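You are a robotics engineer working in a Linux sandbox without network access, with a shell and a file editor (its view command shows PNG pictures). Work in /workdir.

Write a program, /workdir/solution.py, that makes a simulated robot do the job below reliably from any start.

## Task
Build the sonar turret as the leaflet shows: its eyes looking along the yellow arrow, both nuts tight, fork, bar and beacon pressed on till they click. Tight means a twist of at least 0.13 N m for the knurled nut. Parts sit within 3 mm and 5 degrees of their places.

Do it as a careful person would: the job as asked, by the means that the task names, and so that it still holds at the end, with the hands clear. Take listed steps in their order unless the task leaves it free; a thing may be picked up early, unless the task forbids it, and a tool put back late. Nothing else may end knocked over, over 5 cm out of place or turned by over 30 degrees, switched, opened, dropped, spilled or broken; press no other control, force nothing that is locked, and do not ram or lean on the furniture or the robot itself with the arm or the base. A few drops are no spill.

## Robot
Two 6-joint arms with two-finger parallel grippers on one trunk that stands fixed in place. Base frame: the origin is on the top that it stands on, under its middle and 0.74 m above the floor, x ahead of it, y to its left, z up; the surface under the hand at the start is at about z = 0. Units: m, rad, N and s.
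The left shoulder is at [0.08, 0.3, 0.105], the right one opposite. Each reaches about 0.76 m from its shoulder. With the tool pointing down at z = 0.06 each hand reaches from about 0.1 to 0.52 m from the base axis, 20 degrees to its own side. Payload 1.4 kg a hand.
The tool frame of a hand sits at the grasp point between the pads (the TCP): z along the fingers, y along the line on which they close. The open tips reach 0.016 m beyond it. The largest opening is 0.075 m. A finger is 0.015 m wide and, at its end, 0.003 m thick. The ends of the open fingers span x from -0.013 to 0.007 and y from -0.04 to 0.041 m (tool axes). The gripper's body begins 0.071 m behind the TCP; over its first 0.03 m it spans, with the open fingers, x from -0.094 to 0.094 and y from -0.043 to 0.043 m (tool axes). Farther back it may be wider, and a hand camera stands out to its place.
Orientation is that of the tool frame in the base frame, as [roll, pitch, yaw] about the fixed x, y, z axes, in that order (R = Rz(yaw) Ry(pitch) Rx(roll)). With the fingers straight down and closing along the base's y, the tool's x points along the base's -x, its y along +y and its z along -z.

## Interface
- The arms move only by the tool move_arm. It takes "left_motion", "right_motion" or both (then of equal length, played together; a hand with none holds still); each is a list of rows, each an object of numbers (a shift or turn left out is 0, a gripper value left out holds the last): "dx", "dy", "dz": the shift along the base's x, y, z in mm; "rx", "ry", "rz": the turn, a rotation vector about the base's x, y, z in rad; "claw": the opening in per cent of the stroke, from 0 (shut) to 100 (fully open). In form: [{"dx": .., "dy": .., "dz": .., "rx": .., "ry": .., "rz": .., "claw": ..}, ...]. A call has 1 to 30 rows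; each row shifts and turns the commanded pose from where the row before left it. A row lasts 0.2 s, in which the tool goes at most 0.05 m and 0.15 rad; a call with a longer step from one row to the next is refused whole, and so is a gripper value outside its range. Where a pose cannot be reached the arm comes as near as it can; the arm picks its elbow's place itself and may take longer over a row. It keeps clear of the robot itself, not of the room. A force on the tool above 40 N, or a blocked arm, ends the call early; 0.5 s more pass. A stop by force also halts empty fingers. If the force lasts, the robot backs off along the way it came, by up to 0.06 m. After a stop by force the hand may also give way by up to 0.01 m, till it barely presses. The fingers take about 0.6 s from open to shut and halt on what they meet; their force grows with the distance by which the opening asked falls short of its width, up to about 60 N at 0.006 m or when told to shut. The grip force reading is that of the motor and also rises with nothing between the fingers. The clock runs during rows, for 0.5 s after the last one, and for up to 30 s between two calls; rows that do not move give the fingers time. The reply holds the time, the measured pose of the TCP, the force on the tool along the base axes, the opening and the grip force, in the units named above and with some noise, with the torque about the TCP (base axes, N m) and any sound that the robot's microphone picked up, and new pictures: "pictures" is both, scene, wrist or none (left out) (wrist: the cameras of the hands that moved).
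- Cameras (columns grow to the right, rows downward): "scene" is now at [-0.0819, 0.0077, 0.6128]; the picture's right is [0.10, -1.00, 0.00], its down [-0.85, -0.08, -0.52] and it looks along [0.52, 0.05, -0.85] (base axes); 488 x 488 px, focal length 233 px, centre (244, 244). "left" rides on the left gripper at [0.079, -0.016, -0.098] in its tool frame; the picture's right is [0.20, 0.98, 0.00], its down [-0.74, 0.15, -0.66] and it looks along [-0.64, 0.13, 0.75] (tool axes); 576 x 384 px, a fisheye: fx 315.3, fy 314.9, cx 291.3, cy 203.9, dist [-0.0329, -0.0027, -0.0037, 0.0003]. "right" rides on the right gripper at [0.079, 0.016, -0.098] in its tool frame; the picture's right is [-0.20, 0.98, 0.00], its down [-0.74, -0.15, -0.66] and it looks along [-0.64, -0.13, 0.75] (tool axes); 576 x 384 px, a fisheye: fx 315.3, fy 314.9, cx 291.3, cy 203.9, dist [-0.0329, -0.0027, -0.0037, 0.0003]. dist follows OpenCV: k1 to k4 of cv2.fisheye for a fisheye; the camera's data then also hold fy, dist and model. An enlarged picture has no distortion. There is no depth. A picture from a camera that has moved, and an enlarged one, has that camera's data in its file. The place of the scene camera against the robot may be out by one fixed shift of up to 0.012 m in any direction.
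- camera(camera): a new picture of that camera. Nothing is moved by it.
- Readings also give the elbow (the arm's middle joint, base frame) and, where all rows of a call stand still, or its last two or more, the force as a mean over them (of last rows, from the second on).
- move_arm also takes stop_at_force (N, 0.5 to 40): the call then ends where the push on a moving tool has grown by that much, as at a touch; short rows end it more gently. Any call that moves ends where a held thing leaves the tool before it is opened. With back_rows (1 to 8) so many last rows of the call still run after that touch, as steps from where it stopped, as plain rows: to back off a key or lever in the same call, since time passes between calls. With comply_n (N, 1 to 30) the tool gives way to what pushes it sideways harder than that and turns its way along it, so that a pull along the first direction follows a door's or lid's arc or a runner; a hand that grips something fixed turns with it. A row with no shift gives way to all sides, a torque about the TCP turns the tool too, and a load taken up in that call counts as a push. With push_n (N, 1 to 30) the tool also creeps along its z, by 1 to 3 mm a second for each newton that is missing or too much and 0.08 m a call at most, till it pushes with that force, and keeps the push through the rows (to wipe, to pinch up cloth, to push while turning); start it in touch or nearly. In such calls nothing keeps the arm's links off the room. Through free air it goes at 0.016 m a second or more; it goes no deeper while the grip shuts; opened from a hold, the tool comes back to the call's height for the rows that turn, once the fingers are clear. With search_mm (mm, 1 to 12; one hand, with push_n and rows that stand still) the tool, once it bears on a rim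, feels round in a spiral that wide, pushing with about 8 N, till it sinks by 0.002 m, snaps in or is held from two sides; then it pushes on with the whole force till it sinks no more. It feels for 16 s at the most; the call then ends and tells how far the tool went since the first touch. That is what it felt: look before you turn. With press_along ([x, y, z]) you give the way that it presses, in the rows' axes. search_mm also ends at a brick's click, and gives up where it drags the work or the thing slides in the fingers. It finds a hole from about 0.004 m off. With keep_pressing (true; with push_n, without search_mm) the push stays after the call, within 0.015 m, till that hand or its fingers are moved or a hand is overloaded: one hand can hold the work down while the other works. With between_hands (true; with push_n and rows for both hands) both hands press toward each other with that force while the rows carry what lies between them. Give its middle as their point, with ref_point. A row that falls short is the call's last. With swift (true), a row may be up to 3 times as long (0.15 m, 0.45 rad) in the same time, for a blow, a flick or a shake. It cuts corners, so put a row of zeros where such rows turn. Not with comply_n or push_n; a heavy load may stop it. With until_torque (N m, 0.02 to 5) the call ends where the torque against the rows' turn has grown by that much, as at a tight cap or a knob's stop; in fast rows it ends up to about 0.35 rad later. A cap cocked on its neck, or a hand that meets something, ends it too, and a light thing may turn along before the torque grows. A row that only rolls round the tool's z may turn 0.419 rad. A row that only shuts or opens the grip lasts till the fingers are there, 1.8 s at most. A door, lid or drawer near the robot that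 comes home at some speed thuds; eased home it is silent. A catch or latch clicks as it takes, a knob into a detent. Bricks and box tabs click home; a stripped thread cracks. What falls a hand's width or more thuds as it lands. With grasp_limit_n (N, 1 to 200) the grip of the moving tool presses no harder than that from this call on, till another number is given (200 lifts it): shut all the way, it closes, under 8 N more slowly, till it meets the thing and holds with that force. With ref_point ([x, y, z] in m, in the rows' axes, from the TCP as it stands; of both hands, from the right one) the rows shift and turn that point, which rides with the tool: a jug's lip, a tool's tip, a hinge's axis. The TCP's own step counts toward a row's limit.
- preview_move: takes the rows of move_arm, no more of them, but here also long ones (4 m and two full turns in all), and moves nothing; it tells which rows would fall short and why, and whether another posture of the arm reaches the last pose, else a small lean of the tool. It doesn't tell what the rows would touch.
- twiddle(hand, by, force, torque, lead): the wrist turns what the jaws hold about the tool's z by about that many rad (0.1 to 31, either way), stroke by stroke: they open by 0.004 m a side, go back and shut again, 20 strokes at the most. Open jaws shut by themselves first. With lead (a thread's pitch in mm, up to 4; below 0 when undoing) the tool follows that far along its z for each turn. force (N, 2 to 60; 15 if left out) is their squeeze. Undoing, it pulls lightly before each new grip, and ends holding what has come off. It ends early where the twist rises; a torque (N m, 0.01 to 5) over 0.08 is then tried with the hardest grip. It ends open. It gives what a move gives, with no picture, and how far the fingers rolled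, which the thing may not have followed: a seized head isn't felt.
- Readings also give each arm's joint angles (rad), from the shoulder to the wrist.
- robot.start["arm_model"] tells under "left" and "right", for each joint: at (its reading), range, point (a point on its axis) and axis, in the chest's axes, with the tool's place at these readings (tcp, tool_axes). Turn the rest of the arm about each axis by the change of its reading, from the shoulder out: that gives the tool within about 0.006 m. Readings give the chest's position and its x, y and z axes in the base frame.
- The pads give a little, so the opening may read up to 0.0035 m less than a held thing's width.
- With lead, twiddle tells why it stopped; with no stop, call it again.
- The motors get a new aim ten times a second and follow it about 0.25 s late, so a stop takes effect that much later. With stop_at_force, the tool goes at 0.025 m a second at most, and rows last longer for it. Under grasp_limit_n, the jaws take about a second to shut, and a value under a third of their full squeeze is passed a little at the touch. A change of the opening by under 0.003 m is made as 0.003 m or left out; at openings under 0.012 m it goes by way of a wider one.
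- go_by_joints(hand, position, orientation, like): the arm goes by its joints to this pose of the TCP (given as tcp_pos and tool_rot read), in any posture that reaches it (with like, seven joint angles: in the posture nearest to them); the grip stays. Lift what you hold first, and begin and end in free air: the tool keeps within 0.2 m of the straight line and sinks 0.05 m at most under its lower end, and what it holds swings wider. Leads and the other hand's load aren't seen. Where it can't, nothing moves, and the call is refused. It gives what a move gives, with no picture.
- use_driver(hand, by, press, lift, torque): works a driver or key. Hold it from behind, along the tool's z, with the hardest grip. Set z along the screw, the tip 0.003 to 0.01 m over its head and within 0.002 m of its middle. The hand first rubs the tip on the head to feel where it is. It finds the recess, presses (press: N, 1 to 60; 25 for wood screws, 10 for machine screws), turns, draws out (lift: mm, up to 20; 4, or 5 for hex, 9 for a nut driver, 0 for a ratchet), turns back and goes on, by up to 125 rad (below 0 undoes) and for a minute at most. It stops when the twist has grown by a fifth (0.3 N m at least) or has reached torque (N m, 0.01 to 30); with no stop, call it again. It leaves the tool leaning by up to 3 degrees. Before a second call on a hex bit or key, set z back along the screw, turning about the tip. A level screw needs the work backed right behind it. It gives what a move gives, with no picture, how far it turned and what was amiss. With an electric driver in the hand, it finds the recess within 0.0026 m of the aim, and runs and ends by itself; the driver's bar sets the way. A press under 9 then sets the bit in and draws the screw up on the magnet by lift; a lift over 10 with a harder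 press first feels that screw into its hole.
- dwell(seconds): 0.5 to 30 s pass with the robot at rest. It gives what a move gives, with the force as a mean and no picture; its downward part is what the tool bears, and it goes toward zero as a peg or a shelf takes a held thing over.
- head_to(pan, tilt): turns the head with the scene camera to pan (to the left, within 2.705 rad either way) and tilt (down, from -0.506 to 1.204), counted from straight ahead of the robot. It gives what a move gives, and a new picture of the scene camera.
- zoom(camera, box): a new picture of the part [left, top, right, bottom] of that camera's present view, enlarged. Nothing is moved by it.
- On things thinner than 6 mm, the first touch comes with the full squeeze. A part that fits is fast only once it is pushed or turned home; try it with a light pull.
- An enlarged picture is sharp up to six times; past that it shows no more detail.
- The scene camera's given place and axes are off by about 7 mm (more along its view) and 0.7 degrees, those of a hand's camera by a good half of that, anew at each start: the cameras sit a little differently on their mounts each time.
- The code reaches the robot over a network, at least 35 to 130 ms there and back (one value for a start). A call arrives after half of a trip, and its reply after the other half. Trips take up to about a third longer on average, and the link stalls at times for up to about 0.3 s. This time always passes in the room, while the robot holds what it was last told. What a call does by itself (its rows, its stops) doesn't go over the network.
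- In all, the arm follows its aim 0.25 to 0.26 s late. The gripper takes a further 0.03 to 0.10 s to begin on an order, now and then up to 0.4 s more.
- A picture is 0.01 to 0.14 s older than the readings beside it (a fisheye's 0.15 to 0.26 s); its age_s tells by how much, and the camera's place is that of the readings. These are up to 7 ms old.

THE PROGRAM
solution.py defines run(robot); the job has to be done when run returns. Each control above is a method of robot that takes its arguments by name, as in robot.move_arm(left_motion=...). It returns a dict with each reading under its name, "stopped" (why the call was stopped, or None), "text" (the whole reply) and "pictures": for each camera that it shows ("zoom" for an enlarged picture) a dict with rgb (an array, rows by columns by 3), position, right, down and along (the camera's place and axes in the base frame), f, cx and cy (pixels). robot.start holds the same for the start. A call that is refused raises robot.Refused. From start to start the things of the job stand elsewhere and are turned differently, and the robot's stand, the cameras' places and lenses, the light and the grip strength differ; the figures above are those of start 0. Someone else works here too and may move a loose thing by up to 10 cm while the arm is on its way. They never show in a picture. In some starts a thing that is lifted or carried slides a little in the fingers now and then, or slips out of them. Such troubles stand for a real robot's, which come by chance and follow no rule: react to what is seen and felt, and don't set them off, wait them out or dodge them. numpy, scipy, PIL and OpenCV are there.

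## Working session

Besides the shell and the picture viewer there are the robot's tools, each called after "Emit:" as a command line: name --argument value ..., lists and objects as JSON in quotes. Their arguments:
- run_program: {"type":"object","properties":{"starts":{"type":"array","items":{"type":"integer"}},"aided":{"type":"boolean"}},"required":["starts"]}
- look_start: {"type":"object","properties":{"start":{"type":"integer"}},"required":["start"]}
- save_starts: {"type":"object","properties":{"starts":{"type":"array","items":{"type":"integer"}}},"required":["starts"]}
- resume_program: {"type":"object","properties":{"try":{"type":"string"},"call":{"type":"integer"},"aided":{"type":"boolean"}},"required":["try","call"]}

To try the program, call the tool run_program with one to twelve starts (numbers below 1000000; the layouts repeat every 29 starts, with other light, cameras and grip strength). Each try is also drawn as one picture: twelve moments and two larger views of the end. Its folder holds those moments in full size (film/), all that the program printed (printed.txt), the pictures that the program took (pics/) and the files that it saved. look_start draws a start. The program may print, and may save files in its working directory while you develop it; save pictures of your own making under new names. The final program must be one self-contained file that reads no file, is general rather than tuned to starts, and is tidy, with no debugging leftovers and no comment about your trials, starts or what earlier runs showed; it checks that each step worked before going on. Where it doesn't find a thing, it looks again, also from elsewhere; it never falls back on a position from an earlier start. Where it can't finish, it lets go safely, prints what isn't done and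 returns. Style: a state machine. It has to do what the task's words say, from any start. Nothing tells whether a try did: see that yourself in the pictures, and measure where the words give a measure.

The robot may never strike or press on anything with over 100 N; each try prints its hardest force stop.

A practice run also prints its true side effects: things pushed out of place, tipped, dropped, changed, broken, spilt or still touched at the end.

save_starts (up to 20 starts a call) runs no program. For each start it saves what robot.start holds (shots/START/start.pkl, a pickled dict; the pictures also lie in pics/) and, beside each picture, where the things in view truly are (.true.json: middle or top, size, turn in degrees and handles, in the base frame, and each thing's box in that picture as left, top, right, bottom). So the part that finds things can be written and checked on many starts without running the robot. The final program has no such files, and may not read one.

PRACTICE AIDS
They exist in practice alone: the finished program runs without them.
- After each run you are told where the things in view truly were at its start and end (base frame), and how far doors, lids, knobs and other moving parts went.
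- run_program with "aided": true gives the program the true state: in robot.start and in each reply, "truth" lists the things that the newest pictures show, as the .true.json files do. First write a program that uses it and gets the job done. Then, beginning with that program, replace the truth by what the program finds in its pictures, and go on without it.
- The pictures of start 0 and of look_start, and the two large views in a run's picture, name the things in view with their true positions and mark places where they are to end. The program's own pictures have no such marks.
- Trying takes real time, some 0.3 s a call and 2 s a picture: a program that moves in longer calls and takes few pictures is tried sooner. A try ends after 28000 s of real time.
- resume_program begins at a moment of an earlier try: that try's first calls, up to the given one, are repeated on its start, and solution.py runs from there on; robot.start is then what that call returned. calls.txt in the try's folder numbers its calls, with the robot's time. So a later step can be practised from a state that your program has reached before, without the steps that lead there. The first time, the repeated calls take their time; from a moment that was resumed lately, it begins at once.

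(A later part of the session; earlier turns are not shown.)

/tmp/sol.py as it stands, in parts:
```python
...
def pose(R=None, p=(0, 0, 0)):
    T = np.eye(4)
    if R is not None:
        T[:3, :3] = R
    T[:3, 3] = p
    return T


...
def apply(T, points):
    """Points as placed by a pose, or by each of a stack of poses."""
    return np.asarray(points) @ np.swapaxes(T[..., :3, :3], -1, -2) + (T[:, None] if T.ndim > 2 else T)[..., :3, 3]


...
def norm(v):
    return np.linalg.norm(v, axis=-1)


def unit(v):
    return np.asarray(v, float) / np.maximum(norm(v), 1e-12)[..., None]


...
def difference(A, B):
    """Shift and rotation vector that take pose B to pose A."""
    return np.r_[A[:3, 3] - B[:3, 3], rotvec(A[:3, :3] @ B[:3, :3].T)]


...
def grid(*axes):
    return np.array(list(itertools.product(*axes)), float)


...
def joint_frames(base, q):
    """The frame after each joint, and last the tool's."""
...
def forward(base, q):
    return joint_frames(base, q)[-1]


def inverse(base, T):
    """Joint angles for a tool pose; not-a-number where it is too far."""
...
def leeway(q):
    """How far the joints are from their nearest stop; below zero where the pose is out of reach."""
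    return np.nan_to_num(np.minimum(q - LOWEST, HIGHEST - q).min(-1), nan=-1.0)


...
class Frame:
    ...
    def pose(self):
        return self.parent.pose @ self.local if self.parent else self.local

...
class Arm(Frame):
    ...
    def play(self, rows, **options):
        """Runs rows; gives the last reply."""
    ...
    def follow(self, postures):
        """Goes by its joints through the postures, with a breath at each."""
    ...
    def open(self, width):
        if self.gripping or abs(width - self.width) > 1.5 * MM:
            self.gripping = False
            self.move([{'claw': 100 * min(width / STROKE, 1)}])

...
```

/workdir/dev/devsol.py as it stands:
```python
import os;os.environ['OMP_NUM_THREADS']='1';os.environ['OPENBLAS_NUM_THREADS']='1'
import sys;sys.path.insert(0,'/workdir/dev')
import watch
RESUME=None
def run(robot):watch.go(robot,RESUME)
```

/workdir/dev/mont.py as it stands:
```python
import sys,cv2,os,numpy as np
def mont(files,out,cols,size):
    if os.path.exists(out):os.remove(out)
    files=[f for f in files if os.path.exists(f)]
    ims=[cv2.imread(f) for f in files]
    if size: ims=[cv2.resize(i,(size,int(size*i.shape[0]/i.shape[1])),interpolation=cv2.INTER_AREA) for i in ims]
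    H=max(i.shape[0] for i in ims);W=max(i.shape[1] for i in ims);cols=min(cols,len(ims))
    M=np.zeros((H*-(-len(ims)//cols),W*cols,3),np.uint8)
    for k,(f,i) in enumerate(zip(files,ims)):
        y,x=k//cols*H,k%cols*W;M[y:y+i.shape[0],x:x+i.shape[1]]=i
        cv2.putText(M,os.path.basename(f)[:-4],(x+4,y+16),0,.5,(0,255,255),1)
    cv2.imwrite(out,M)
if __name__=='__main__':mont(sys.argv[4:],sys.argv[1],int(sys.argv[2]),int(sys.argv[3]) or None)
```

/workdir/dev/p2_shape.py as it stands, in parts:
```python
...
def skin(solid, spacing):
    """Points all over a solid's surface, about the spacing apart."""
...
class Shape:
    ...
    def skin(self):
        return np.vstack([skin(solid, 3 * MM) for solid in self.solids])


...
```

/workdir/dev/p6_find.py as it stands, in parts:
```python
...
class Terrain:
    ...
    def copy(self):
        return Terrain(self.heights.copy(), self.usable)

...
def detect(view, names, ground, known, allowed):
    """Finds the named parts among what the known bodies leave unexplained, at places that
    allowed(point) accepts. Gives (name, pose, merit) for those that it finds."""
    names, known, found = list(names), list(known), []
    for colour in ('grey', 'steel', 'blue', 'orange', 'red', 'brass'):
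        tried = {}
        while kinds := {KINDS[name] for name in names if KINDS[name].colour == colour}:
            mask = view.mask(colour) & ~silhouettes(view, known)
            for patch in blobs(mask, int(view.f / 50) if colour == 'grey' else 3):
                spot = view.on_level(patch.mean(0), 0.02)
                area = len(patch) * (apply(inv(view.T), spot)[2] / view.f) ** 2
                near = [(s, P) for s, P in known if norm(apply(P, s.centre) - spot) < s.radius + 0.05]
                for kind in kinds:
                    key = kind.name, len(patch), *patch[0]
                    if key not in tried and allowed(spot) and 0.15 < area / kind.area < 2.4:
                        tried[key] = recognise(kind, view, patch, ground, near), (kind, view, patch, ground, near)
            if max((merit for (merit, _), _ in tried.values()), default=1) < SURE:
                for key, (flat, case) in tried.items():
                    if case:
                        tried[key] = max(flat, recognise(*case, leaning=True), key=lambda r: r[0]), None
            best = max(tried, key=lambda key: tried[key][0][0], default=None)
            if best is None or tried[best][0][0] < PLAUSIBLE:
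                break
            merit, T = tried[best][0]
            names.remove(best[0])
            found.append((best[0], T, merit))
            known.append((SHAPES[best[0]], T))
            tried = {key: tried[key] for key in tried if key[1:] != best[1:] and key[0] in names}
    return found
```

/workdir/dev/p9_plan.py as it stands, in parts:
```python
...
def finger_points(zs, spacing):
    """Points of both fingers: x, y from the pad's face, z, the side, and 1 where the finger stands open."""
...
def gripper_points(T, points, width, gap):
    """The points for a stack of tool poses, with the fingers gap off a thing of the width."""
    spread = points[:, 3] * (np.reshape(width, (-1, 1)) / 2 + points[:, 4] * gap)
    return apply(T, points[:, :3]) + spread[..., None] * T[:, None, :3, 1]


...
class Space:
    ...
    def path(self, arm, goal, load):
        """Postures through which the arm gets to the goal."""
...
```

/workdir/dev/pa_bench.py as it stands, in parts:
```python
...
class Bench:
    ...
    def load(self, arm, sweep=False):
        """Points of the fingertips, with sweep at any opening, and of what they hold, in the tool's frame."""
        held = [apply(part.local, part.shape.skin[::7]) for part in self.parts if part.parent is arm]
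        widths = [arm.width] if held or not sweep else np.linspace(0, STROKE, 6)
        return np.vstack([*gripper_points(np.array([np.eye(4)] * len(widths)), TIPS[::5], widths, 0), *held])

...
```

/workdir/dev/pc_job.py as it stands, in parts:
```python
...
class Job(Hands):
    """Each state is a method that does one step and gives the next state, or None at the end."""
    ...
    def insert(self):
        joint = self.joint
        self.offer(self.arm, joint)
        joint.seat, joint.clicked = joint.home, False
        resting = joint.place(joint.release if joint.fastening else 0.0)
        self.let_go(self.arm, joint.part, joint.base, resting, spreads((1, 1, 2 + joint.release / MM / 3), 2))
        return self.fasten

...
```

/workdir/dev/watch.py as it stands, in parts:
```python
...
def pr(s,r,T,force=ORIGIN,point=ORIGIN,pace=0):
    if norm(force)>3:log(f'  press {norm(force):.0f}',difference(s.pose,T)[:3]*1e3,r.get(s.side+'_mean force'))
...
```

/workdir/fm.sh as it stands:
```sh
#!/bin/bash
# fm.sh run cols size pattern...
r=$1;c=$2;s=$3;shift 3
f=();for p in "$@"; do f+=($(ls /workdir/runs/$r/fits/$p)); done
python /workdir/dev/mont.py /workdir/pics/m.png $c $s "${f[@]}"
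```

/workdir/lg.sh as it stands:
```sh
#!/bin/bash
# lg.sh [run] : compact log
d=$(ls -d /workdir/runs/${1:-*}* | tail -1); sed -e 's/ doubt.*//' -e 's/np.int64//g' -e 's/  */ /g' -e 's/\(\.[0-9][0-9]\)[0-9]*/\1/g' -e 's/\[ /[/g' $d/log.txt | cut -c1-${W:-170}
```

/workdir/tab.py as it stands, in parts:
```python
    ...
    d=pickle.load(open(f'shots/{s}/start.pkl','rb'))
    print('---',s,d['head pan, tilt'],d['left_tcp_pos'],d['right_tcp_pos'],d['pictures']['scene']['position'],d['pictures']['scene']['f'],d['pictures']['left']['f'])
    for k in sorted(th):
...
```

```bash
cd /workdir; W=190 ./lg.sh 049_start7 | awk -F'[][]' '$2>=420' | grep -v 'twist' | head -150
```

```text
[420] PRINT the second nut withstood 0.30 N m
[421] see foot 0.88 e [-0.35 0.03 -0.3 0.59 0.29 -0.28]
[421] see plate 0.76 e [-0.12 0.29 0.2 -0.06 -0.12 -0.66]
[421] see nut 0.83 e [-0.45 0.15 0.8 -0.05 0.16 -0.15]
[421] inspect True [-0.09 -0.23 -0.21 0.23 0.25 -0. ]
[422] see foot 0.87 e [0.13 -0.16 -0.17 0.3 0.12 0.13]
[422] see plate 0.74 e [-0.19 0.15 0.19 -0.08 -0.05 -0.26]
[422] see nut 0.83 e [-0.41 0.01 0.5 0.03 0.17 0.19]
[422] inspect True [-0.15 -0.06 -0. 0.03 0.05 -0. ]
[422] checkpoint fork
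[422] == fetch the fork t=725 cpu=48
[422] plan 13.76 right (6, 41) toolz [-0.4 0.13 -0.91] stops 36
[425] see fingers 0.76 e [4.44 -0.81 1.75 0.1 0.38 -0.15]
[426] see fork 0.46 e [15.6 -33.22 -18.46 -1.65 5.58 1.15]
[429] see fingers 0.73 e [-0.07 -0.48 0.13 -0.1 0.18 0.36]
[430] see fork 0.35 e [6.68 -25.66 -19.92 0.59 -0.67 -3.82]
[433] see fingers 0.74 e [-0.01 -0.21 0.12 0.08 0.07 0.08]
[434] see fork 0.41 e [21.26 22.11 39.87 2.81 -2.98 -1.52]
[437] see fork 0.88 e [12.93 -33.4 -18.37 -4.83 6.43 1.21]
[437] PRINT fetch: the right hand does not see the fork
[437] == recover the fork t=748 cpu=53
[439] == search the fork t=750 cpu=53
[448] find fork [95. 196. 7.] up[0.01 0.99 0.12] yaw 75
[448] find sensor [125. 271. 13.] up[0.04 1. 0.02] yaw -13
[448] find bar [387. 402. 11.] up[0.01 -0.01 1. ] yaw 89
[448] find beacon [111. 34. 11.] up[0.19 0.97 -0.11] yaw -157
[448] == fetch the fork t=755 cpu=55
[448] plan inf left (0, 0) toolz [-0.96 0.25 -0.12] stops 36
[448] == dislodge the fork t=755 cpu=56
[450] see fork 0.84 e [-0.7 0.34 2.35 0.28 -0.38 -0.51]
[450] identify fork True [95. 197. 8.] up[0.02 0.99 0.12] yaw 75
[454] see fingers 0.79 e [0.06 0.19 -0.03 0.11 0.07 0.1 ]
[455] see fork 0.82 e [0.43 1.89 -0.22 -1.19 0.16 1.97]
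[458] see fingers 0.71 e [0.08 -0.18 0.08 0. -0. -0.01]
[459] see fork 0.84 e [0.42 -2.15 1.99 -0.22 -0.38 -0.02]
[462] see fingers 0.83 e [0.09 -0.24 0.08 -0.04 0.07 -0.02]
[463] see fork 0.80 e [0.25 0.88 -0.88 -0.28 0.38 -0.04]
[466] see fork 0.82 e [-0.97 0.69 -0.04 -0.02 0.03 0.25]
[469] see fork 0.69 e [0.15 0.28 -0.78 -0.91 -1.6 0.1 ]
[469] identify fork True [95. 196. 8.] up[0.01 0.99 0.13] yaw 76
[469] shove fork [-7.79 -18.86 0. 0. 0. 0.55] toolz [-0.58 0.33 -0.74]
[476] see fork 0.51 e [-4.5 -7.48 -0.71 -0.21 0.53 -2.72]
[477] find fork [84. 170. 10.] up[-0.08 1. 0. ] yaw 91
[478] see fork 0.41 e [2.36 1.21 -0.52 -0.28 0.41 -0.9 ]
[478] identify fork False [84. 170. 10.] up[-0.08 1. 0. ] yaw 91
[478] == search the fork t=796 cpu=61
[479] PRINT search: the right arm fell short
[479] == recover the fork t=804 cpu=61
[480] == search the fork t=805 cpu=62
[489] find fork [87. 174. 9.] up[0. 1. -0.07] yaw 73
[489] find sensor [125. 271. 13.] up[0.04 1. 0.02] yaw -13
[489] find bar [387. 402. 11.] up[0.01 -0.01 1. ] yaw 89
[489] find beacon [111. 34. 11.] up[0.19 0.97 -0.11] yaw -157
[489] == fetch the fork t=806 cpu=63
[489] plan 6.78 left (2, 36) toolz [-0.07 0.02 -1. ] stops 36
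[492] see fork 0.83 e [-1.21 -0.25 1.45 -0.38 0.47 0.01]
[492] identify fork True [87. 174. 10.] up[-0. 1. -0.08] yaw 73
[494] see fork 0.78 e [0.41 -0.85 0.42 -0.1 -0.27 0.06]
[497] shut 57.2/57.8
[498] == deliver the fork t=821 cpu=64
[499] see fork 0.78 e [0.06 -0.16 0.48 -0.49 -0.52 -0.08]
[499] set_down fork [64. 546. 9.] up[0. 1. -0.07] yaw 60 toolz [-0.07 0.04 -1. ]
[500] move_arm {} stopped in row 25 (left hand): the held thing left the tool; the commanded pose is now the measured one []
[500] PRINT deliver: the left arm was stopped: stopped in row 25 (left hand): the held thing left the tool; the commanded pose is now the measured one
[500] == recover the fork t=828 cpu=65
[503] == search the fork t=831 cpu=65
[512] find fork NOT FOUND
[512] find sensor [125. 271. 13.] up[0.04 1. 0.02] yaw -13
[512] find bar [387. 402. 11.] up[0.01 -0.01 1. ] yaw 89
[512] find beacon [111. 34. 11.] up[0.19 0.97 -0.11] yaw -157
[512] find fork NOT FOUND
[514] find fork [163. 555. 9.] up[0.01 1. -0.07] yaw -159
[514] == fetch the fork t=843 cpu=67
[514] plan 8.34 left (14, 19) toolz [0.58 0.16 -0.8 ] stops 36
[517] see fork 0.82 e [1.68 0.36 -0.02 0.62 -0.45 -0.4 ]
[517] identify fork True [164. 555. 9.] up[-0. 1. -0.07] yaw -160
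[519] see fork 0.76 e [0.01 0.11 -0.08 0.11 0.27 -0. ]
[522] shut 13.5/13.8
[523] == deliver the fork t=854 cpu=68
[524] see fork 0.79 e [0.22 0.25 0.56 0.82 0.33 0.15]
[524] set_down fork [96. 554. 9.] up[-0. 1. -0.07] yaw -30 toolz [-0.4 0.31 -0.86]
[532] see fork 0.83 e [-0.39 0.4 1.32 0.23 0.98 -0.97]
[532] identify fork True [96. 554. 9.] up[-0.01 1. -0.06] yaw -31
[532] == fetch the fork t=868 cpu=70
[532] plan 2.08 left (5, 7) toolz [0.33 0.57 -0.75] stops 0
[536] see fork 0.82 e [1.5 -1.19 -1.57 -0.04 -0.54 -0.19]
[536] identify fork True [96. 554. 9.] up[-0.01 1. -0.07] yaw -31
[537] move_arm {} None ["left hand out of reach, approached as far as the arm can: row 2 (row 2: the arm would meet the robot's body; short by 0.01 m and 0.0 rad)"]
[538] move_arm {} None ["left hand out of reach, approached as far as the arm can: row 1 (row 1: the arm would meet the robot's body; short by 0.01 m and 0.0 rad)"]
[539] see fork 0.79 e [-0.53 0.03 0.46 0.4 -0.4 0.17]
[540] move_arm {} None ["left hand out of reach, approached as far as the arm can: row 1 (row 1: the arm would meet the robot's body; short by 0.00 m and 0.0 rad)"]
[541] move_arm {} None ["left hand out of reach, approached as far as the arm can: row 1 (row 1: the arm would meet the robot's body; short by 0.00 m and 0.0 rad)"]
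[542] move_arm {} None ["left hand out of reach, approached as far as the arm can: row 1 (row 1: the arm would meet the robot's body; short by 0.00 m and 0.0 rad)"]
[542] PRINT fetch: the fingers do not get round the fork
[542] == recover the fork t=880 cpu=71
[544] == fetch the fork t=883 cpu=71
[544] plan 5.10 left (6, 7) toolz [0.34 0.57 -0.75] stops 36
[546] see fork 0.80 e [0.05 -0.69 -0.11 -0.25 0.09 -0.03]
[546] identify fork True [96. 554. 9.] up[-0.01 1. -0.07] yaw -31
[547] move_arm {} None ["left hand out of reach, approached as far as the arm can: row 2 (row 2: the arm would meet the robot's body; short by 0.01 m and 0.0 rad)"]
[548] move_arm {} None ["left hand out of reach, approached as far as the arm can: row 1 (row 1: the arm would meet the robot's body; short by 0.01 m and 0.0 rad)"]
[549] see fork 0.79 e [-0.06 -0.19 0.15 0.15 -0.22 -0. ]
[550] move_arm {} None ["left hand out of reach, approached as far as the arm can: row 1 (row 1: the arm would meet the robot's body; short by 0.00 m and 0.0 rad)"]
[551] move_arm {} None ["left hand out of reach, approached as far as the arm can: row 1 (row 1: the arm would meet the robot's body; short by 0.00 m and 0.0 rad)"]
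[552] move_arm {} None ["left hand out of reach, approached as far as the arm can: row 1 (row 1: the arm would meet the robot's body; short by 0.00 m and 0.0 rad)"]
[552] PRINT fetch: the fingers do not get round the fork
[552] == recover the fork t=889 cpu=72
[554] == fetch the fork t=892 cpu=72
[554] plan 6.36 left (2, 12) toolz [0.03 0.07 -1. ] stops 36
[556] see fork 0.89 e [0.09 -0.51 0.58 -0.03 0.22 -0.16]
[556] identify fork True [96. 554. 9.] up[-0.01 1. -0.07] yaw -31
[559] see fork 0.88 e [0.13 -0.35 0.61 0.15 0.08 -0.01]
[562] shut 57.4/57.8
[563] == deliver the fork t=903 cpu=74
[564] see fork 0.85 e [-0.26 -0.45 0.17 -0.25 -0.07 0.04]
[564] set_down fork [96. 554. 9.] up[-0. 1. -0.07] yaw -30 toolz [0.03 0.07 -1. ]
[571] see fork 0.89 e [-0.16 0.06 0.88 0.7 0.52 0.05]
[571] identify fork True [96. 554. 9.] up[-0.01 1. -0.07] yaw -30
[571] == fetch the fork t=911 cpu=75
[571] plan 2.12 left (6, 7) toolz [0.32 0.58 -0.75] stops 0
[575] see fork 0.81 e [0.01 -0.12 -0.35 -0.37 -0.17 -0.02]
[575] identify fork True [96. 554. 9.] up[-0.01 1. -0.07] yaw -30
[576] move_arm {} None ["left hand out of reach, approached as far as the arm can: row 2 (row 2: the arm would meet the robot's body; short by 0.01 m and 0.0 rad)"]
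[577] move_arm {} None ["left hand out of reach, approached as far as the arm can: row 1 (row 1: the arm would meet the robot's body; short by 0.01 m and 0.0 rad)"]
[578] see fork 0.79 e [0.73 0.13 0.06 0.09 -0.27 -0.16]
[579] move_arm {} None ["left hand out of reach, approached as far as the arm can: row 1 (row 1: the arm would meet the robot's body; short by 0.00 m and 0.0 rad)"]
[580] move_arm {} None ["left hand out of reach, approached as far as the arm can: row 1 (row 1: the arm would meet the robot's body; short by 0.00 m and 0.0 rad)"]
[581] move_arm {} None ["left hand out of reach, approached as far as the arm can: row 1 (row 1: the arm would meet the robot's body; short by 0.00 m and 0.0 rad)"]
[581] PRINT fetch: the fingers do not get round the fork
[581] == recover the fork t=920 cpu=75
[583] == fetch the fork t=922 cpu=75
[583] plan 5.08 left (5, 7) toolz [0.33 0.58 -0.75] stops 36
[585] see fork 0.82 e [0.75 -0.37 -0.35 -0.21 0.15 -0.14]
[585] identify fork True [96. 554. 9.] up[-0.01 1. -0.07] yaw -30
[586] move_arm {} None ["left hand out of reach, approached as far as the arm can: row 2 (row 2: the arm would meet the robot's body; short by 0.01 m and 0.0 rad)"]
[587] move_arm {} None ["left hand out of reach, approached as far as the arm can: row 1 (row 1: the arm would meet the robot's body; short by 0.01 m and 0.0 rad)"]
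[588] see fork 0.79 e [0.06 0.13 -0.13 0.15 -0.13 -0.02]
[589] move_arm {} None ["left hand out of reach, approached as far as the arm can: row 1 (row 1: the arm would meet the robot's body; short by 0.00 m and 0.0 rad)"]
[590] move_arm {} None ["left hand out of reach, approached as far as the arm can: row 1 (row 1: the arm would meet the robot's body; short by 0.00 m and 0.0 rad)"]
[591] move_arm {} None ["left hand out of reach, approached as far as the arm can: row 1 (row 1: the arm would meet the robot's body; short by 0.00 m and 0.0 rad)"]
[591] PRINT fetch: the fingers do not get round the fork
[591] == recover the fork t=929 cpu=77
[593] == fetch the fork t=931 cpu=77
[593] plan 6.37 left (2, 12) toolz [0.03 0.07 -1. ] stops 36
[595] see fork 0.88 e [0.26 0.07 0.79 0.08 0.3 -0.09]
[595] identify fork True [96. 555. 9.] up[-0.01 1. -0.07] yaw -30
[597] see fork 0.88 e [-0.08 -0.25 0.07 0.07 0.11 0.03]
[601] shut 57.4/57.8
[602] == deliver the fork t=942 cpu=79
[603] see fork 0.84 e [-0.2 -0.32 0.27 -0.17 0.04 0.04]
```

View /workdir/runs/049_start7/film.png

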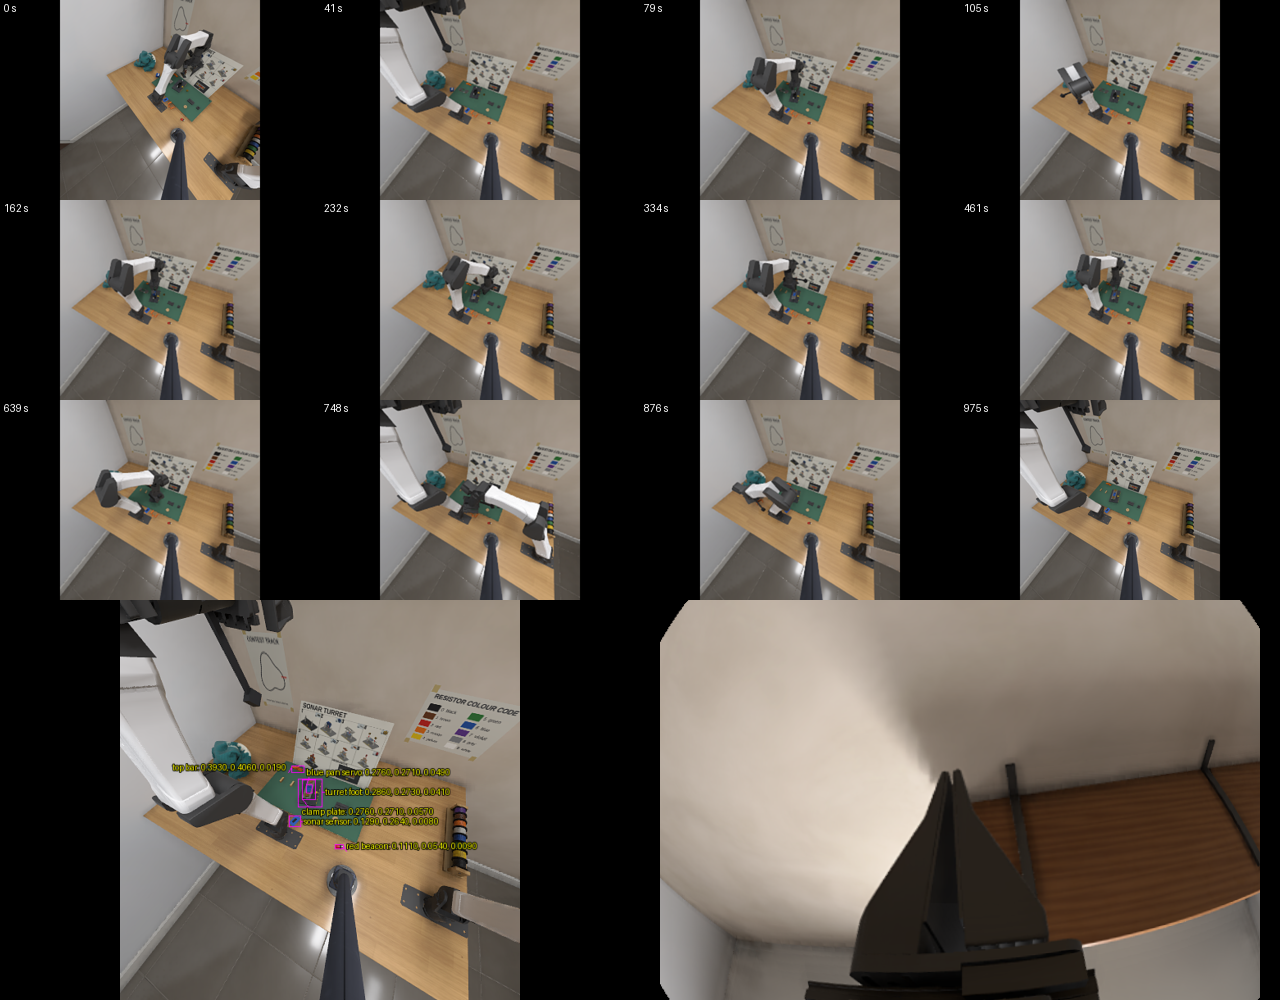

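```bash
cd /workdir; ./fm.sh 049_start7 3 450 '426*jpg' '430*jpg' '434*jpg' '437*jpg' '476*jpg' '478*jpg'; grep -n '^479\|^ *479' runs/049_start7/calls.txt | cut -c1-300; W=190 ./lg.sh 049_start3 | awk -F'[][]' '$2>=436' | head -30
```

```text
479:479 804.2 s move_arm
[439] see foot 0.77 e [-0.35 0.41 0.09 0.2 -0.27 -0.18]
[439] see servo 0.86 e [0.69 -0.92 -0.4 0.35 0.35 0. ]
[439] see fork 0.76 e [-0.8 0.37 0.2 -0.23 -0.31 -0.16]
[439] inspect True [-0.07 0.88 1.66 -0.24 0.01 0.19]
[442] press 9 [-1.19 0.11 -0.02] [-0.98, 1.09, 9.91]
[443] move_arm {} None ['heard: snap']
[443] press 16 [-1.2 0.69 -1.59] [-1.08, 0.01, 15.53]
[446] see foot 0.69 e [-0.33 0.64 -0.13 -0.06 -0.12 0.24]
[446] see servo 0.71 e [0.08 -0.11 -0.5 -0.06 -0.03 0.09]
[446] see fork 0.71 e [-0.71 0.53 0.96 -0.25 0.15 -0.1 ]
[446] inspect True [-0.11 0.24 0.03 -0.02 0.17 -0.08]
[446] checkpoint sensor
[446] == fetch the sensor t=806 cpu=51
[446] plan inf left (0, 0) toolz [0.15 0.94 -0.29] stops 72
[446] == dislodge the sensor t=806 cpu=52
[448] see sensor 0.75 e [-1.11 2.82 -0.14 1.18 -19.72 -13.04]
[448] identify sensor True [163. 319. 22.] up[0.42 0.89 0.17] yaw -22
[448] == fetch the sensor t=810 cpu=53
[448] plan inf left (0, 0) toolz [0.44 0.88 -0.17] stops 72
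[448] == dislodge the sensor t=810 cpu=54
[450] see sensor 0.77 e [1.09 -0.26 -2.95 2.07 -3.22 1.1 ]
[450] identify sensor True [164. 319. 19.] up[0.46 0.88 0.12] yaw -22
[450] PRINT dislodge: there is no way to take the sensor
[450] == recover the sensor t=813 cpu=55
[452] == fetch the sensor t=816 cpu=55
[452] plan inf left (0, 0) toolz [0.43 0.9 -0.12] stops 72
[452] == dislodge the sensor t=816 cpu=56
[454] see sensor 0.78 e [-0. 0.03 -0.37 0.4 -0.04 0.09]
[454] identify sensor True [164. 319. 19.] up[0.46 0.88 0.11] yaw -22
[454] PRINT dislodge: there is no way to take the sensor
```

View /workdir/pics/m.png

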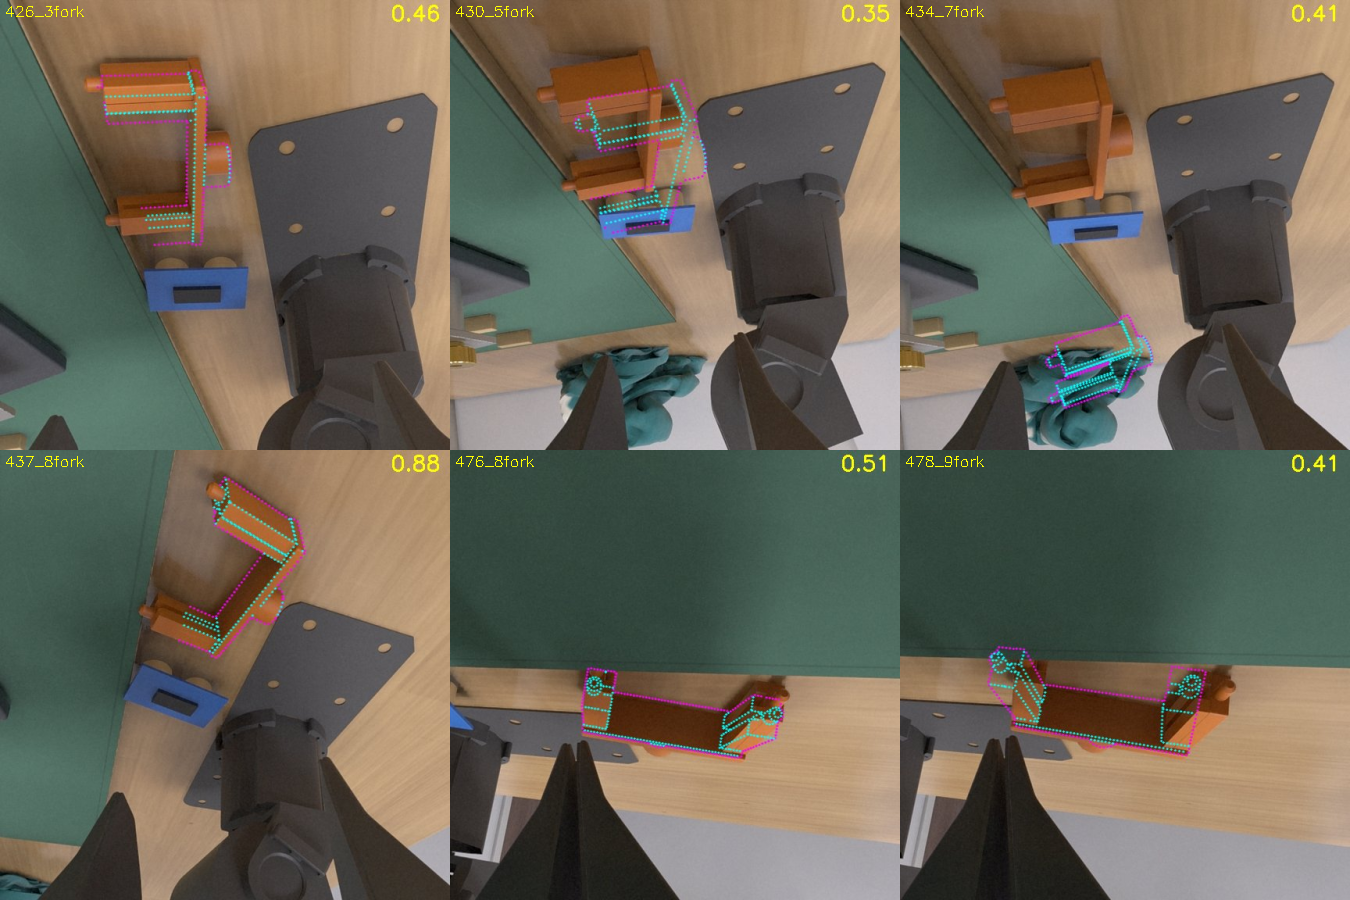

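```bash
cd /workdir; cp solution.py dev/devsol.py; cat > solution.py <<'EOF'
import os;os.environ['OMP_NUM_THREADS']='1'
import sys,pickle;sys.path.insert(0,'/workdir/dev')
from pc_job import *
def run(robot):
    job=Job(robot);arm=job.left
    job.right.follow([DRAWN_BACK,PARKED])
    arm.follow([DRAWN_BACK]);arm.follow([inverse(arm.base,pose(DOWN,arm.base+(.2,0,.05)))]);arm.open(.04)
    arm.play([{}])
    rng=np.random.default_rng(int(abs(robot.start['left_tcp_pos'][0])*1e6));out=[]
    while len(out)<450:
        r,b,h=rng.uniform(.05,.26),rng.uniform(-100,100)*DEG,rng.uniform(.015,.04)
        if rng.random()>(0.3-r)*4: continue
        R=rot(rng.uniform(0,48)*DEG*unit([*rng.normal(size=2),0]))@rot(rng.uniform(-180,180)*DEG*Z)@DOWN
        T=pose(R,arm.base*(1,1,0)+r*rot(b*Z)@X+h*Z)
        q=inverse(arm.base,T)
        if leeway(q)<.03:continue
        qs=np.linspace(inverse(arm.base,arm.command),q,7)
        P=forward(arm.base,qs)
        rows=[dict(zip(ROW_KEYS,(difference(B,A)/ROW_UNITS).tolist())) for A,B in zip(P,P[1:])]
        try:t=robot.preview_move(left_motion=rows)['text']
        except robot.Refused as e:t='REFUSED '+str(e)
        out.append((q,t))
    pickle.dump(out,open('probe.pkl','wb'))
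    for q,t in out[:6]:print(t[:330].replace('\n',' | '))
EOF
```

```text
(no output)
```

Emit:
run_program --starts '[7,3]'

```text
start 7: the program ran to its end; ended at 47 s after 455 calls; force stops 0; side effects: none; picture: runs/050_start7/film.png
truly, at the start (base frame, m): turret foot middle [0.327, 0.287, 0.041], turned 10.0 degrees; blue pan servo middle [0.257, 0.528, 0.01], turned 34.0 degrees; clamp plate middle [0.292, 0.405, 0.025], turned -90.0 degrees; sonar sensor middle [0.129, 0.264, 0.008], turned -12.0 degrees; knurled nut middle [0.337, 0.202, 0.017], turned 20.0 degrees; sensor fork middle [0.125, 0.196, 0.01], turned 74.0 degrees; top bar middle [0.393, 0.406, 0.019], turned -91.0 degrees; red beacon middle [0.111, 0.054, 0.009], turned 21.0 degrees; leaflet middle [0.518, 0.245, 0.133], turned -90.0 degrees; turret parts board middle [0.287, 0.245, 0.013], turned -90.0 degrees
truly, at the end (base frame, m): turret foot middle [0.327, 0.287, 0.041], turned 10.0 degrees; blue pan servo middle [0.257, 0.528, 0.01], turned 34.0 degrees; clamp plate middle [0.292, 0.405, 0.025], turned -90.0 degrees; sonar sensor middle [0.129, 0.264, 0.008], turned -12.0 degrees; knurled nut middle [0.337, 0.202, 0.017], turned 20.0 degrees; sensor fork middle [0.125, 0.196, 0.01], turned 74.0 degrees; top bar middle [0.393, 0.406, 0.019], turned -91.0 degrees; red beacon middle [0.111, 0.054, 0.009], turned 21.0 degrees; turret parts board middle [0.287, 0.245, 0.013], turned -90.0 degrees; leaflet middle [0.518, 0.245, 0.133], turned -90.0 degrees
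left hand would fall short: row 4, 5, 6 (row 4: the arm would meet the robot's body; short by 0.019 m and 0.157 rad; no clear posture reaches the last pose from here)
every row is in reach
left hand would fall short: row 5, 6 (row 5: the arm would meet the robot's body; short by 0.006 m and 0.017 rad; no clear posture reaches the last pose from here; it does with the tool turned by [-0.227, 0.105, -0.052] rad about the base axes)
left hand would fall short: row 5, 6 (row 5: the arm would meet the robot's body; short by 0.012 m and 0.052 rad; no clear posture reaches the last pose from here)
left hand would fall short: row 3, 4, 5, 6 (row 3: the arm would meet the robot's body; short by 0.004 m and 0.017 rad; no clear posture reaches the last pose from here)
every row is in reach

start 3: the program ran to its end; ended at 49 s after 455 calls; force stops 0; side effects: none; picture: runs/050_start3/film.png
truly, at the start (base frame, m): turret foot middle [0.269, 0.24, 0.041], turned -86.0 degrees; blue pan servo middle [0.145, 0.125, 0.01], turned -90.0 degrees; clamp plate middle [0.307, 0.404, 0.025], turned -86.0 degrees; sonar sensor middle [0.168, 0.315, 0.017], turned -20.0 degrees; knurled nut middle [0.311, 0.52, 0.006], turned 109.0 degrees; knurled nut middle [0.349, 0.154, 0.017], turned 117.0 degrees; sensor fork middle [0.345, 0.075, 0.023], turned 154.0 degrees; top bar middle [0.367, 0.328, 0.019], turned 117.0 degrees; red beacon middle [0.285, 0.02, 0.02], turned 149.0 degrees; leaflet middle [0.544, 0.261, 0.133], turned -86.0 degrees; turret parts board middle [0.313, 0.244, 0.013], turned -86.0 degrees
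truly, at the end (base frame, m): turret foot middle [0.269, 0.24, 0.041], turned -86.0 degrees; blue pan servo middle [0.145, 0.125, 0.01], turned -90.0 degrees; clamp plate middle [0.307, 0.404, 0.025], turned -86.0 degrees; sonar sensor middle [0.168, 0.315, 0.017], turned -20.0 degrees; knurled nut middle [0.311, 0.52, 0.006], turned 109.0 degrees; knurled nut middle [0.349, 0.154, 0.017], turned 117.0 degrees; sensor fork middle [0.345, 0.075, 0.023], turned 154.0 degrees; top bar middle [0.367, 0.328, 0.019], turned 117.0 degrees; red beacon middle [0.285, 0.02, 0.02], turned 149.0 degrees; turret parts board middle [0.313, 0.244, 0.013], turned -86.0 degrees; leaflet middle [0.544, 0.261, 0.133], turned -86.0 degrees
left hand would fall short: row 5, 6 (row 5: the arm would meet the robot's body; short by 0.035 m and 0.541 rad; no clear posture reaches the last pose from here)
left hand would fall short: row 6 (row 6: the arm would meet the robot's body; short by 0.019 m and 0.07 rad; no clear posture reaches the last pose from here)
left hand would fall short: row 4, 5, 6 (row 4: the arm would meet the robot's body; short by 0.023 m and 0.175 rad; no clear posture reaches the last pose from here)
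every row is in reach
every row is in reach
left hand would fall short: row 4, 5, 6 (row 4: the arm would meet the robot's body; short by 0.01 m and 0.052 rad; no clear posture reaches the last pose from here)
```

```bash
cd /workdir; cp dev/devsol.py solution.py; cat > dev/t2.py <<'EOF'
import sys,pickle,re;sys.path.insert(0,'/workdir/dev')
from pc_job import *
import matplotlib
EOF
python -c "import matplotlib" 2>&1 | tail -1; cat dev/plot.py; cat > dev/t2.py <<'EOF'
import sys,pickle,re;sys.path.insert(0,'/workdir/dev')
from pc_job import *
np.set_printoptions(precision=2,suppress=True,linewidth=170)
D=[x for s in (3,7) for x in pickle.load(open(f'/workdir/runs/050_start{s}/probe.pkl','rb'))]
q=np.array([d[0] for d in D]);bad=np.array(['no clear posture' in d[1] for d in D]);short=np.array(['6 (' in d[1] for d in D])
print(len(q),bad.sum(),short.sum(),collections.Counter(re.sub(r'[-\d.]+','#',d[1])[-90:] for d in D).most_common(8))
F=joint_frames(np.array([0,0,.105]),q);T=F[-1]
sets={'tips':gripper_points(T,TIPS,.04,0),'fing':gripper_points(T,finger_points((-22,-31,-40,-49),12),.04,0),
'rack':apply(T,skin(box((-97, 10), (-45, 45), (-100, -52), 'black'),.008)),'cam':apply(T,skin(box((72, 101), (-32, 32), (-125, -96), 'black'),.008)),'camc':apply(T,np.array([(.087,-.017,-.11)])),'tcp':T[:,None,:3,3]}
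sh,el=F[1][:,None,:3,3],F[2][:,None,:3,3]
feat={}
for k,P in sets.items():
    al=np.clip(((P-sh)*(el-sh)).sum(-1)/.264**2,0,1)
    feat[k+'_up']=norm(P-sh-al[...,None]*(el-sh)).min(1)
    feat[k+'_col']=norm(np.concatenate([P[...,:2],np.maximum(P[...,2:]-.07,0)],-1)).min(1)
    feat[k+'_plate']=norm(np.maximum(np.abs(P)-(.036,.1,.002),0)).min(1)
for k,v in feat.items(): print(k,'min over ok',np.sort(v[~short])[:6]*1e3,'bad below it',(v[short]<np.sort(v[~short])[1]).sum())
pickle.dump((q,short,feat,T),open('/tmp/pr.pkl','wb'))
th={k:np.sort(v[~short])[1] for k,v in feat.items()}
ex=np.any([feat[k]<th[k] for k in feat],0)
print('unexplained',(short&~ex).sum())
for i in np.flatnonzero(short&~ex)[:25]:print(T[i,:3,3]*1e3,T[i,:3,2],q[i],'cam',sets['camc'][i,0]*1e3)
EOF
OMP_NUM_THREADS=1 python dev/t2.py
```

```text
ModuleNotFoundError: No module named 'matplotlib'
import cv2,numpy as np
def plot(series,w=1200,h=150,lim=None,title='',step=None):
    im=np.full((h,w,3),255,np.uint8);lo,hi=lim or (min(np.min(s) for s in series),max(np.max(s) for s in series))
    y=lambda v:(h-5-(np.asarray(v)-lo)/(hi-lo+1e-12)*(h-10))
    if step:
        for g in np.arange(np.ceil(lo/step)*step,hi,step):cv2.line(im,(0,int(y(g))),(w,int(y(g))),(150,150,150) if abs(g)<1e-9 else (225,225,225))
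    for s,col in zip(series,[(0,0,0),(0,0,255),(255,0,0),(0,160,0),(200,0,200)]):
        p=np.c_[np.linspace(2,w-3,len(s)),y(s)].astype(np.int32);cv2.polylines(im,[p],False,col,1,cv2.LINE_AA)
    cv2.putText(im,title,(4,13),0,.45,(0,0,0));im[-1]=0;return im
900 485 489 [('every row is in reach', 411), ("he robot's body; short by # m and # rad; no clear posture reaches the last pose from here)", 331), ('he last pose from here; it does with the tool turned by [#, #, #] rad about the base axes)', 154), ("he robot's body; short by # m and # rad; another posture of the arm reaches the last pose)", 4)]
tips_up min over ok [65.55 72.24 72.78 72.89 74.46 75.12] bad below it 130
tips_col min over ok [43.36 51.01 57.14 60.   65.47 66.73] bad below it 162
tips_plate min over ok [ 0.    0.    0.    7.56  7.61 10.73] bad below it 0
fing_up min over ok [51.09 51.46 52.88 53.28 53.98 53.98] bad below it 211
fing_col min over ok [48.88 54.24 60.31 62.6  63.33 64.64] bad below it 254
fing_plate min over ok [22.87 24.46 26.59 26.65 26.88 30.83] bad below it 93
rack_up min over ok [33.6  35.45 44.01 46.27 46.41 47.84] bad below it 250
rack_col min over ok [49.45 51.52 63.75 65.28 65.31 65.48] bad below it 233
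rack_plate min over ok [27.64 29.95 35.34 36.5  43.35 45.1 ] bad below it 53
cam_up min over ok [11.05 13.61 16.33 17.29 17.94 18.19] bad below it 75
cam_col min over ok [35.38 45.36 47.64 52.06 52.93 56.01] bad below it 56
cam_plate min over ok [27.33 39.28 41.9  45.85 47.11 47.52] bad below it 15
camc_up min over ok [55.64 58.54 59.36 60.03 60.51 62.67] bad below it 141
camc_col min over ok [71.44 82.9  85.96 86.27 87.65 88.46] bad below it 105
camc_plate min over ok [57.96 67.22 67.95 69.86 70.72 71.74] bad below it 20
tcp_up min over ok [ 96.39 101.96 102.92 104.23 106.08 107.4 ] bad below it 167
tcp_col min over ok [71.13 79.44 83.52 88.1  88.44 89.88] bad below it 167
tcp_plate min over ok [21.29 22.04 26.34 29.42 30.57 35.54] bad below it 67
unexplained 73
[  7.06 130.41  39.98] [ 0.4   0.09 -0.91] [ 1.75 -0.53  0.97  1.11 -0.42  1.3 ] cam [-101.44   69.49  106.86]
[ 25.51 133.15  39.58] [ 0.   -0.06 -1.  ] [ 1.62 -0.32  0.88  1.07 -0.   -0.8 ] cam [101.65  94.49 152.12]
[  50.93 -203.91   22.69] [ 0.35  0.38 -0.86] [-1.76  0.28  0.56  1.2   0.28  1.34] cam [  92.33 -238.17  153.34]
[ -31.86 -240.13   25.11] [-0.11  0.27 -0.96] [-1.73  0.31  0.35  1.16 -0.16  0.87] cam [  45.61 -209.85  139.3 ]
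[  15.96 -136.44   34.55] [ 0.05  0.05 -1.  ] [-1.82 -0.48  0.99  1.13  0.03  1.61] cam [  98.66 -151.27  148.12]
[  45.75 -154.58   37.08] [ 0.33  0.   -0.94] [-1.89 -0.43  1.03  1.08  0.32  1.81] cam [  87.19 -188.55  167.79]
[ 85.23 -68.    18.84] [-0.06  0.26 -0.96] [-1.14 -0.26  0.98  1.12  0.05  1.17] cam [139.29 -23.22 141.43]
[ 55.44 107.51  33.81] [-0.09 -0.32 -0.94] [ 1.41 -0.15  0.84  1.23  0.03 -1.28] cam [150.35 119.8  137.73]
[ 24.51 129.9   38.84] [ 0.28 -0.47 -0.84] [ 1.74  0.21  0.64  1.26 -0.2  -0.31] cam [ 45.14 127.62 178.58]
[  82.57 -238.54   26.75] [ 0.32  0.04 -0.95] [-1.57  0.14  0.59  0.88  0.33  0.77] cam [  93.49 -169.21  149.36]
[-13.87 126.86  19.2 ] [-0.34 -0.39 -0.86] [ 1.57 -0.03  0.8   1.24  0.34 -1.58] cam [104.97 173.6   79.63]
[  -8.17 -214.76   19.29] [-0.51  0.34 -0.79] [-1.43  0.28  0.46  1.3  -0.48  1.73] cam [ 123.1  -219.79   71.25]
[111.84 -39.24  23.44] [ 0.07 -0.2  -0.98] [-0.37 -0.6   1.06  0.98 -0.16  0.76] cam [ 53.02  52.53 113.31]
[ -17.39 -218.15   37.82] [ 0.53  0.32 -0.78] [-2.09  0.33  0.47  1.38  0.31  1.66] cam [  -6.77 -301.51  151.38]
[  -2.99 -170.39   20.03] [-0.2   0.65 -0.73] [-1.31  0.41  0.47  1.43 -0.02 -1.57] cam [ -62.   -277.69   90.48]
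[  13.49 -192.68   29.72] [-0.07  0.29 -0.95] [-1.52  0.22  0.49  1.16 -0.06  0.33] cam [  30.02 -139.7   159.63]
[ -1.73 117.06  19.65] [-0.34 -0.12 -0.93] [ 1.32 -0.15  0.89  1.04  0.31 -0.49] cam [ 70.33  48.91 120.25]
[  2.15 128.52  27.27] [ 0.07  0.14 -0.99] [ 1.23 -0.74  1.11  1.04 -0.01  1.4 ] cam [-93.47 111.81 129.91]
[ 52.01 155.01  24.84] [-0.1   0.56 -0.83] [ 0.4  -0.59  1.26  0.75  0.58  1.01] cam [-17.83 118.7  142.15]
[ 74.19 -75.03  35.07] [ 0.2   0.46 -0.86] [-1.51 -0.06  0.91  1.2   0.23  0.85] cam [101.35 -66.33 173.43]
[103.52 156.23  25.86] [ 0.23  0.7  -0.68] [ 1.12 -1.28  1.43  0.6   0.1  -1.22] cam [154.98  38.34  84.26]
[104.18 118.11  34.11] [ 0.2   0.36 -0.91] [ 1.19 -0.97  1.21  0.9  -0.05 -1.49] cam [166.59  52.61 142.62]
[ -10.76 -154.3    32.02] [ 0.19  0.55 -0.81] [-1.67  0.38  0.46  1.33  0.13 -0.42] cam [ -75.7  -146.7   157.25]
[   0.06 -119.64   22.92] [-0.14  0.09 -0.99] [-1.09 -0.39  1.01  1.1  -0.08 -1.28] cam [ -66.3  -164.02  139.47]
[ -5.29 153.17  15.09] [ 0.02  0.08 -1.  ] [ 1.31 -0.52  1.08  0.93  0.    1.56] cam [-95.9  149.17 123.4 ]
```

```bash
cd /workdir; cat > dev/t2.py <<'EOF'
import sys,pickle,re;sys.path.insert(0,'/workdir/dev')
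from pc_job import *
np.set_printoptions(precision=2,suppress=True,linewidth=170)
D=[x for s in (3,7) for x in pickle.load(open(f'/workdir/runs/050_start{s}/probe.pkl','rb'))]
q=np.array([d[0] for d in D]);bad=np.array(['no clear posture' in d[1] for d in D])
F=joint_frames(np.array([0,0,.105]),q);T=F[-1]
G=grid(range(-100,101,10),range(-40,41,20),range(-150,17,15))*MM
P=apply(T,G)
def seg(a,b):
    a,b=np.array(a),np.array(b)
    al=np.clip(((P-a)*(b-a)).sum(-1)/((b-a)**2).sum(-1),0,1);return norm(P-a-al[...,None]*(b-a))
obs={'up':seg(F[1][:,None,:3,3],F[2][:,None,:3,3]),'col':seg((0,0,0),(0,0,.08)),'pole':seg((-.06,-.3,0),(-.06,-.3,.6))}
for L in (0,.04,.07,.1):
  for z in (0,-.03): obs[f'plate{L}_{z}']=seg((0,-L-1e-6,z),(0,L,z))
obs['trunk']=seg((-.06,-.3,0),(0,0,0))
left=bad.copy()
for it in range(14):
    best=(0,)
    for k,d in obs.items():
        th=d[~bad].min(0);n=(d[left]<th).sum(0);j=n.argmax()
        if n[j]>best[0]:best=(n[j],k,j,th[j])
    if not best[0]:break
    n,k,j,th=best;left&=~(obs[k][:,j]<th);print(k,G[j]*1e3,round(th*1e3),'explains',n,'left',left.sum())
EOF
OMP_NUM_THREADS=1 python dev/t2.py
```

```text
up [-10.   0. -60.] 92 explains 311 left 174
plate0.07_0 [-30.   0. -75.] 120 explains 67 left 107
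up [  90.  -20. -120.] 55 explains 42 left 65
pole [ -40.   20. -150.] 96 explains 14 left 51
plate0.07_0 [-40.   0. -30.] 91 explains 10 left 41
up [ -30.    0. -120.] 93 explains 7 left 34
plate0.1_0 [ 10.   0. -15.] 51 explains 7 left 27
plate0.07_0 [ 100.  -40. -135.] 89 explains 5 left 22
up [  70.  -40. -105.] 42 explains 3 left 19
plate0.04_0 [-100.   20.  -30.] 79 explains 3 left 16
plate0.04_0 [ 0. 40.  0.] 63 explains 3 left 13
pole [ 30. -20. -60.] 91 explains 2 left 11
plate0.07_0 [-10. -20. -15.] 68 explains 2 left 9
plate0.1_0 [ 40. -20.  15.] 25 explains 2 left 7
```

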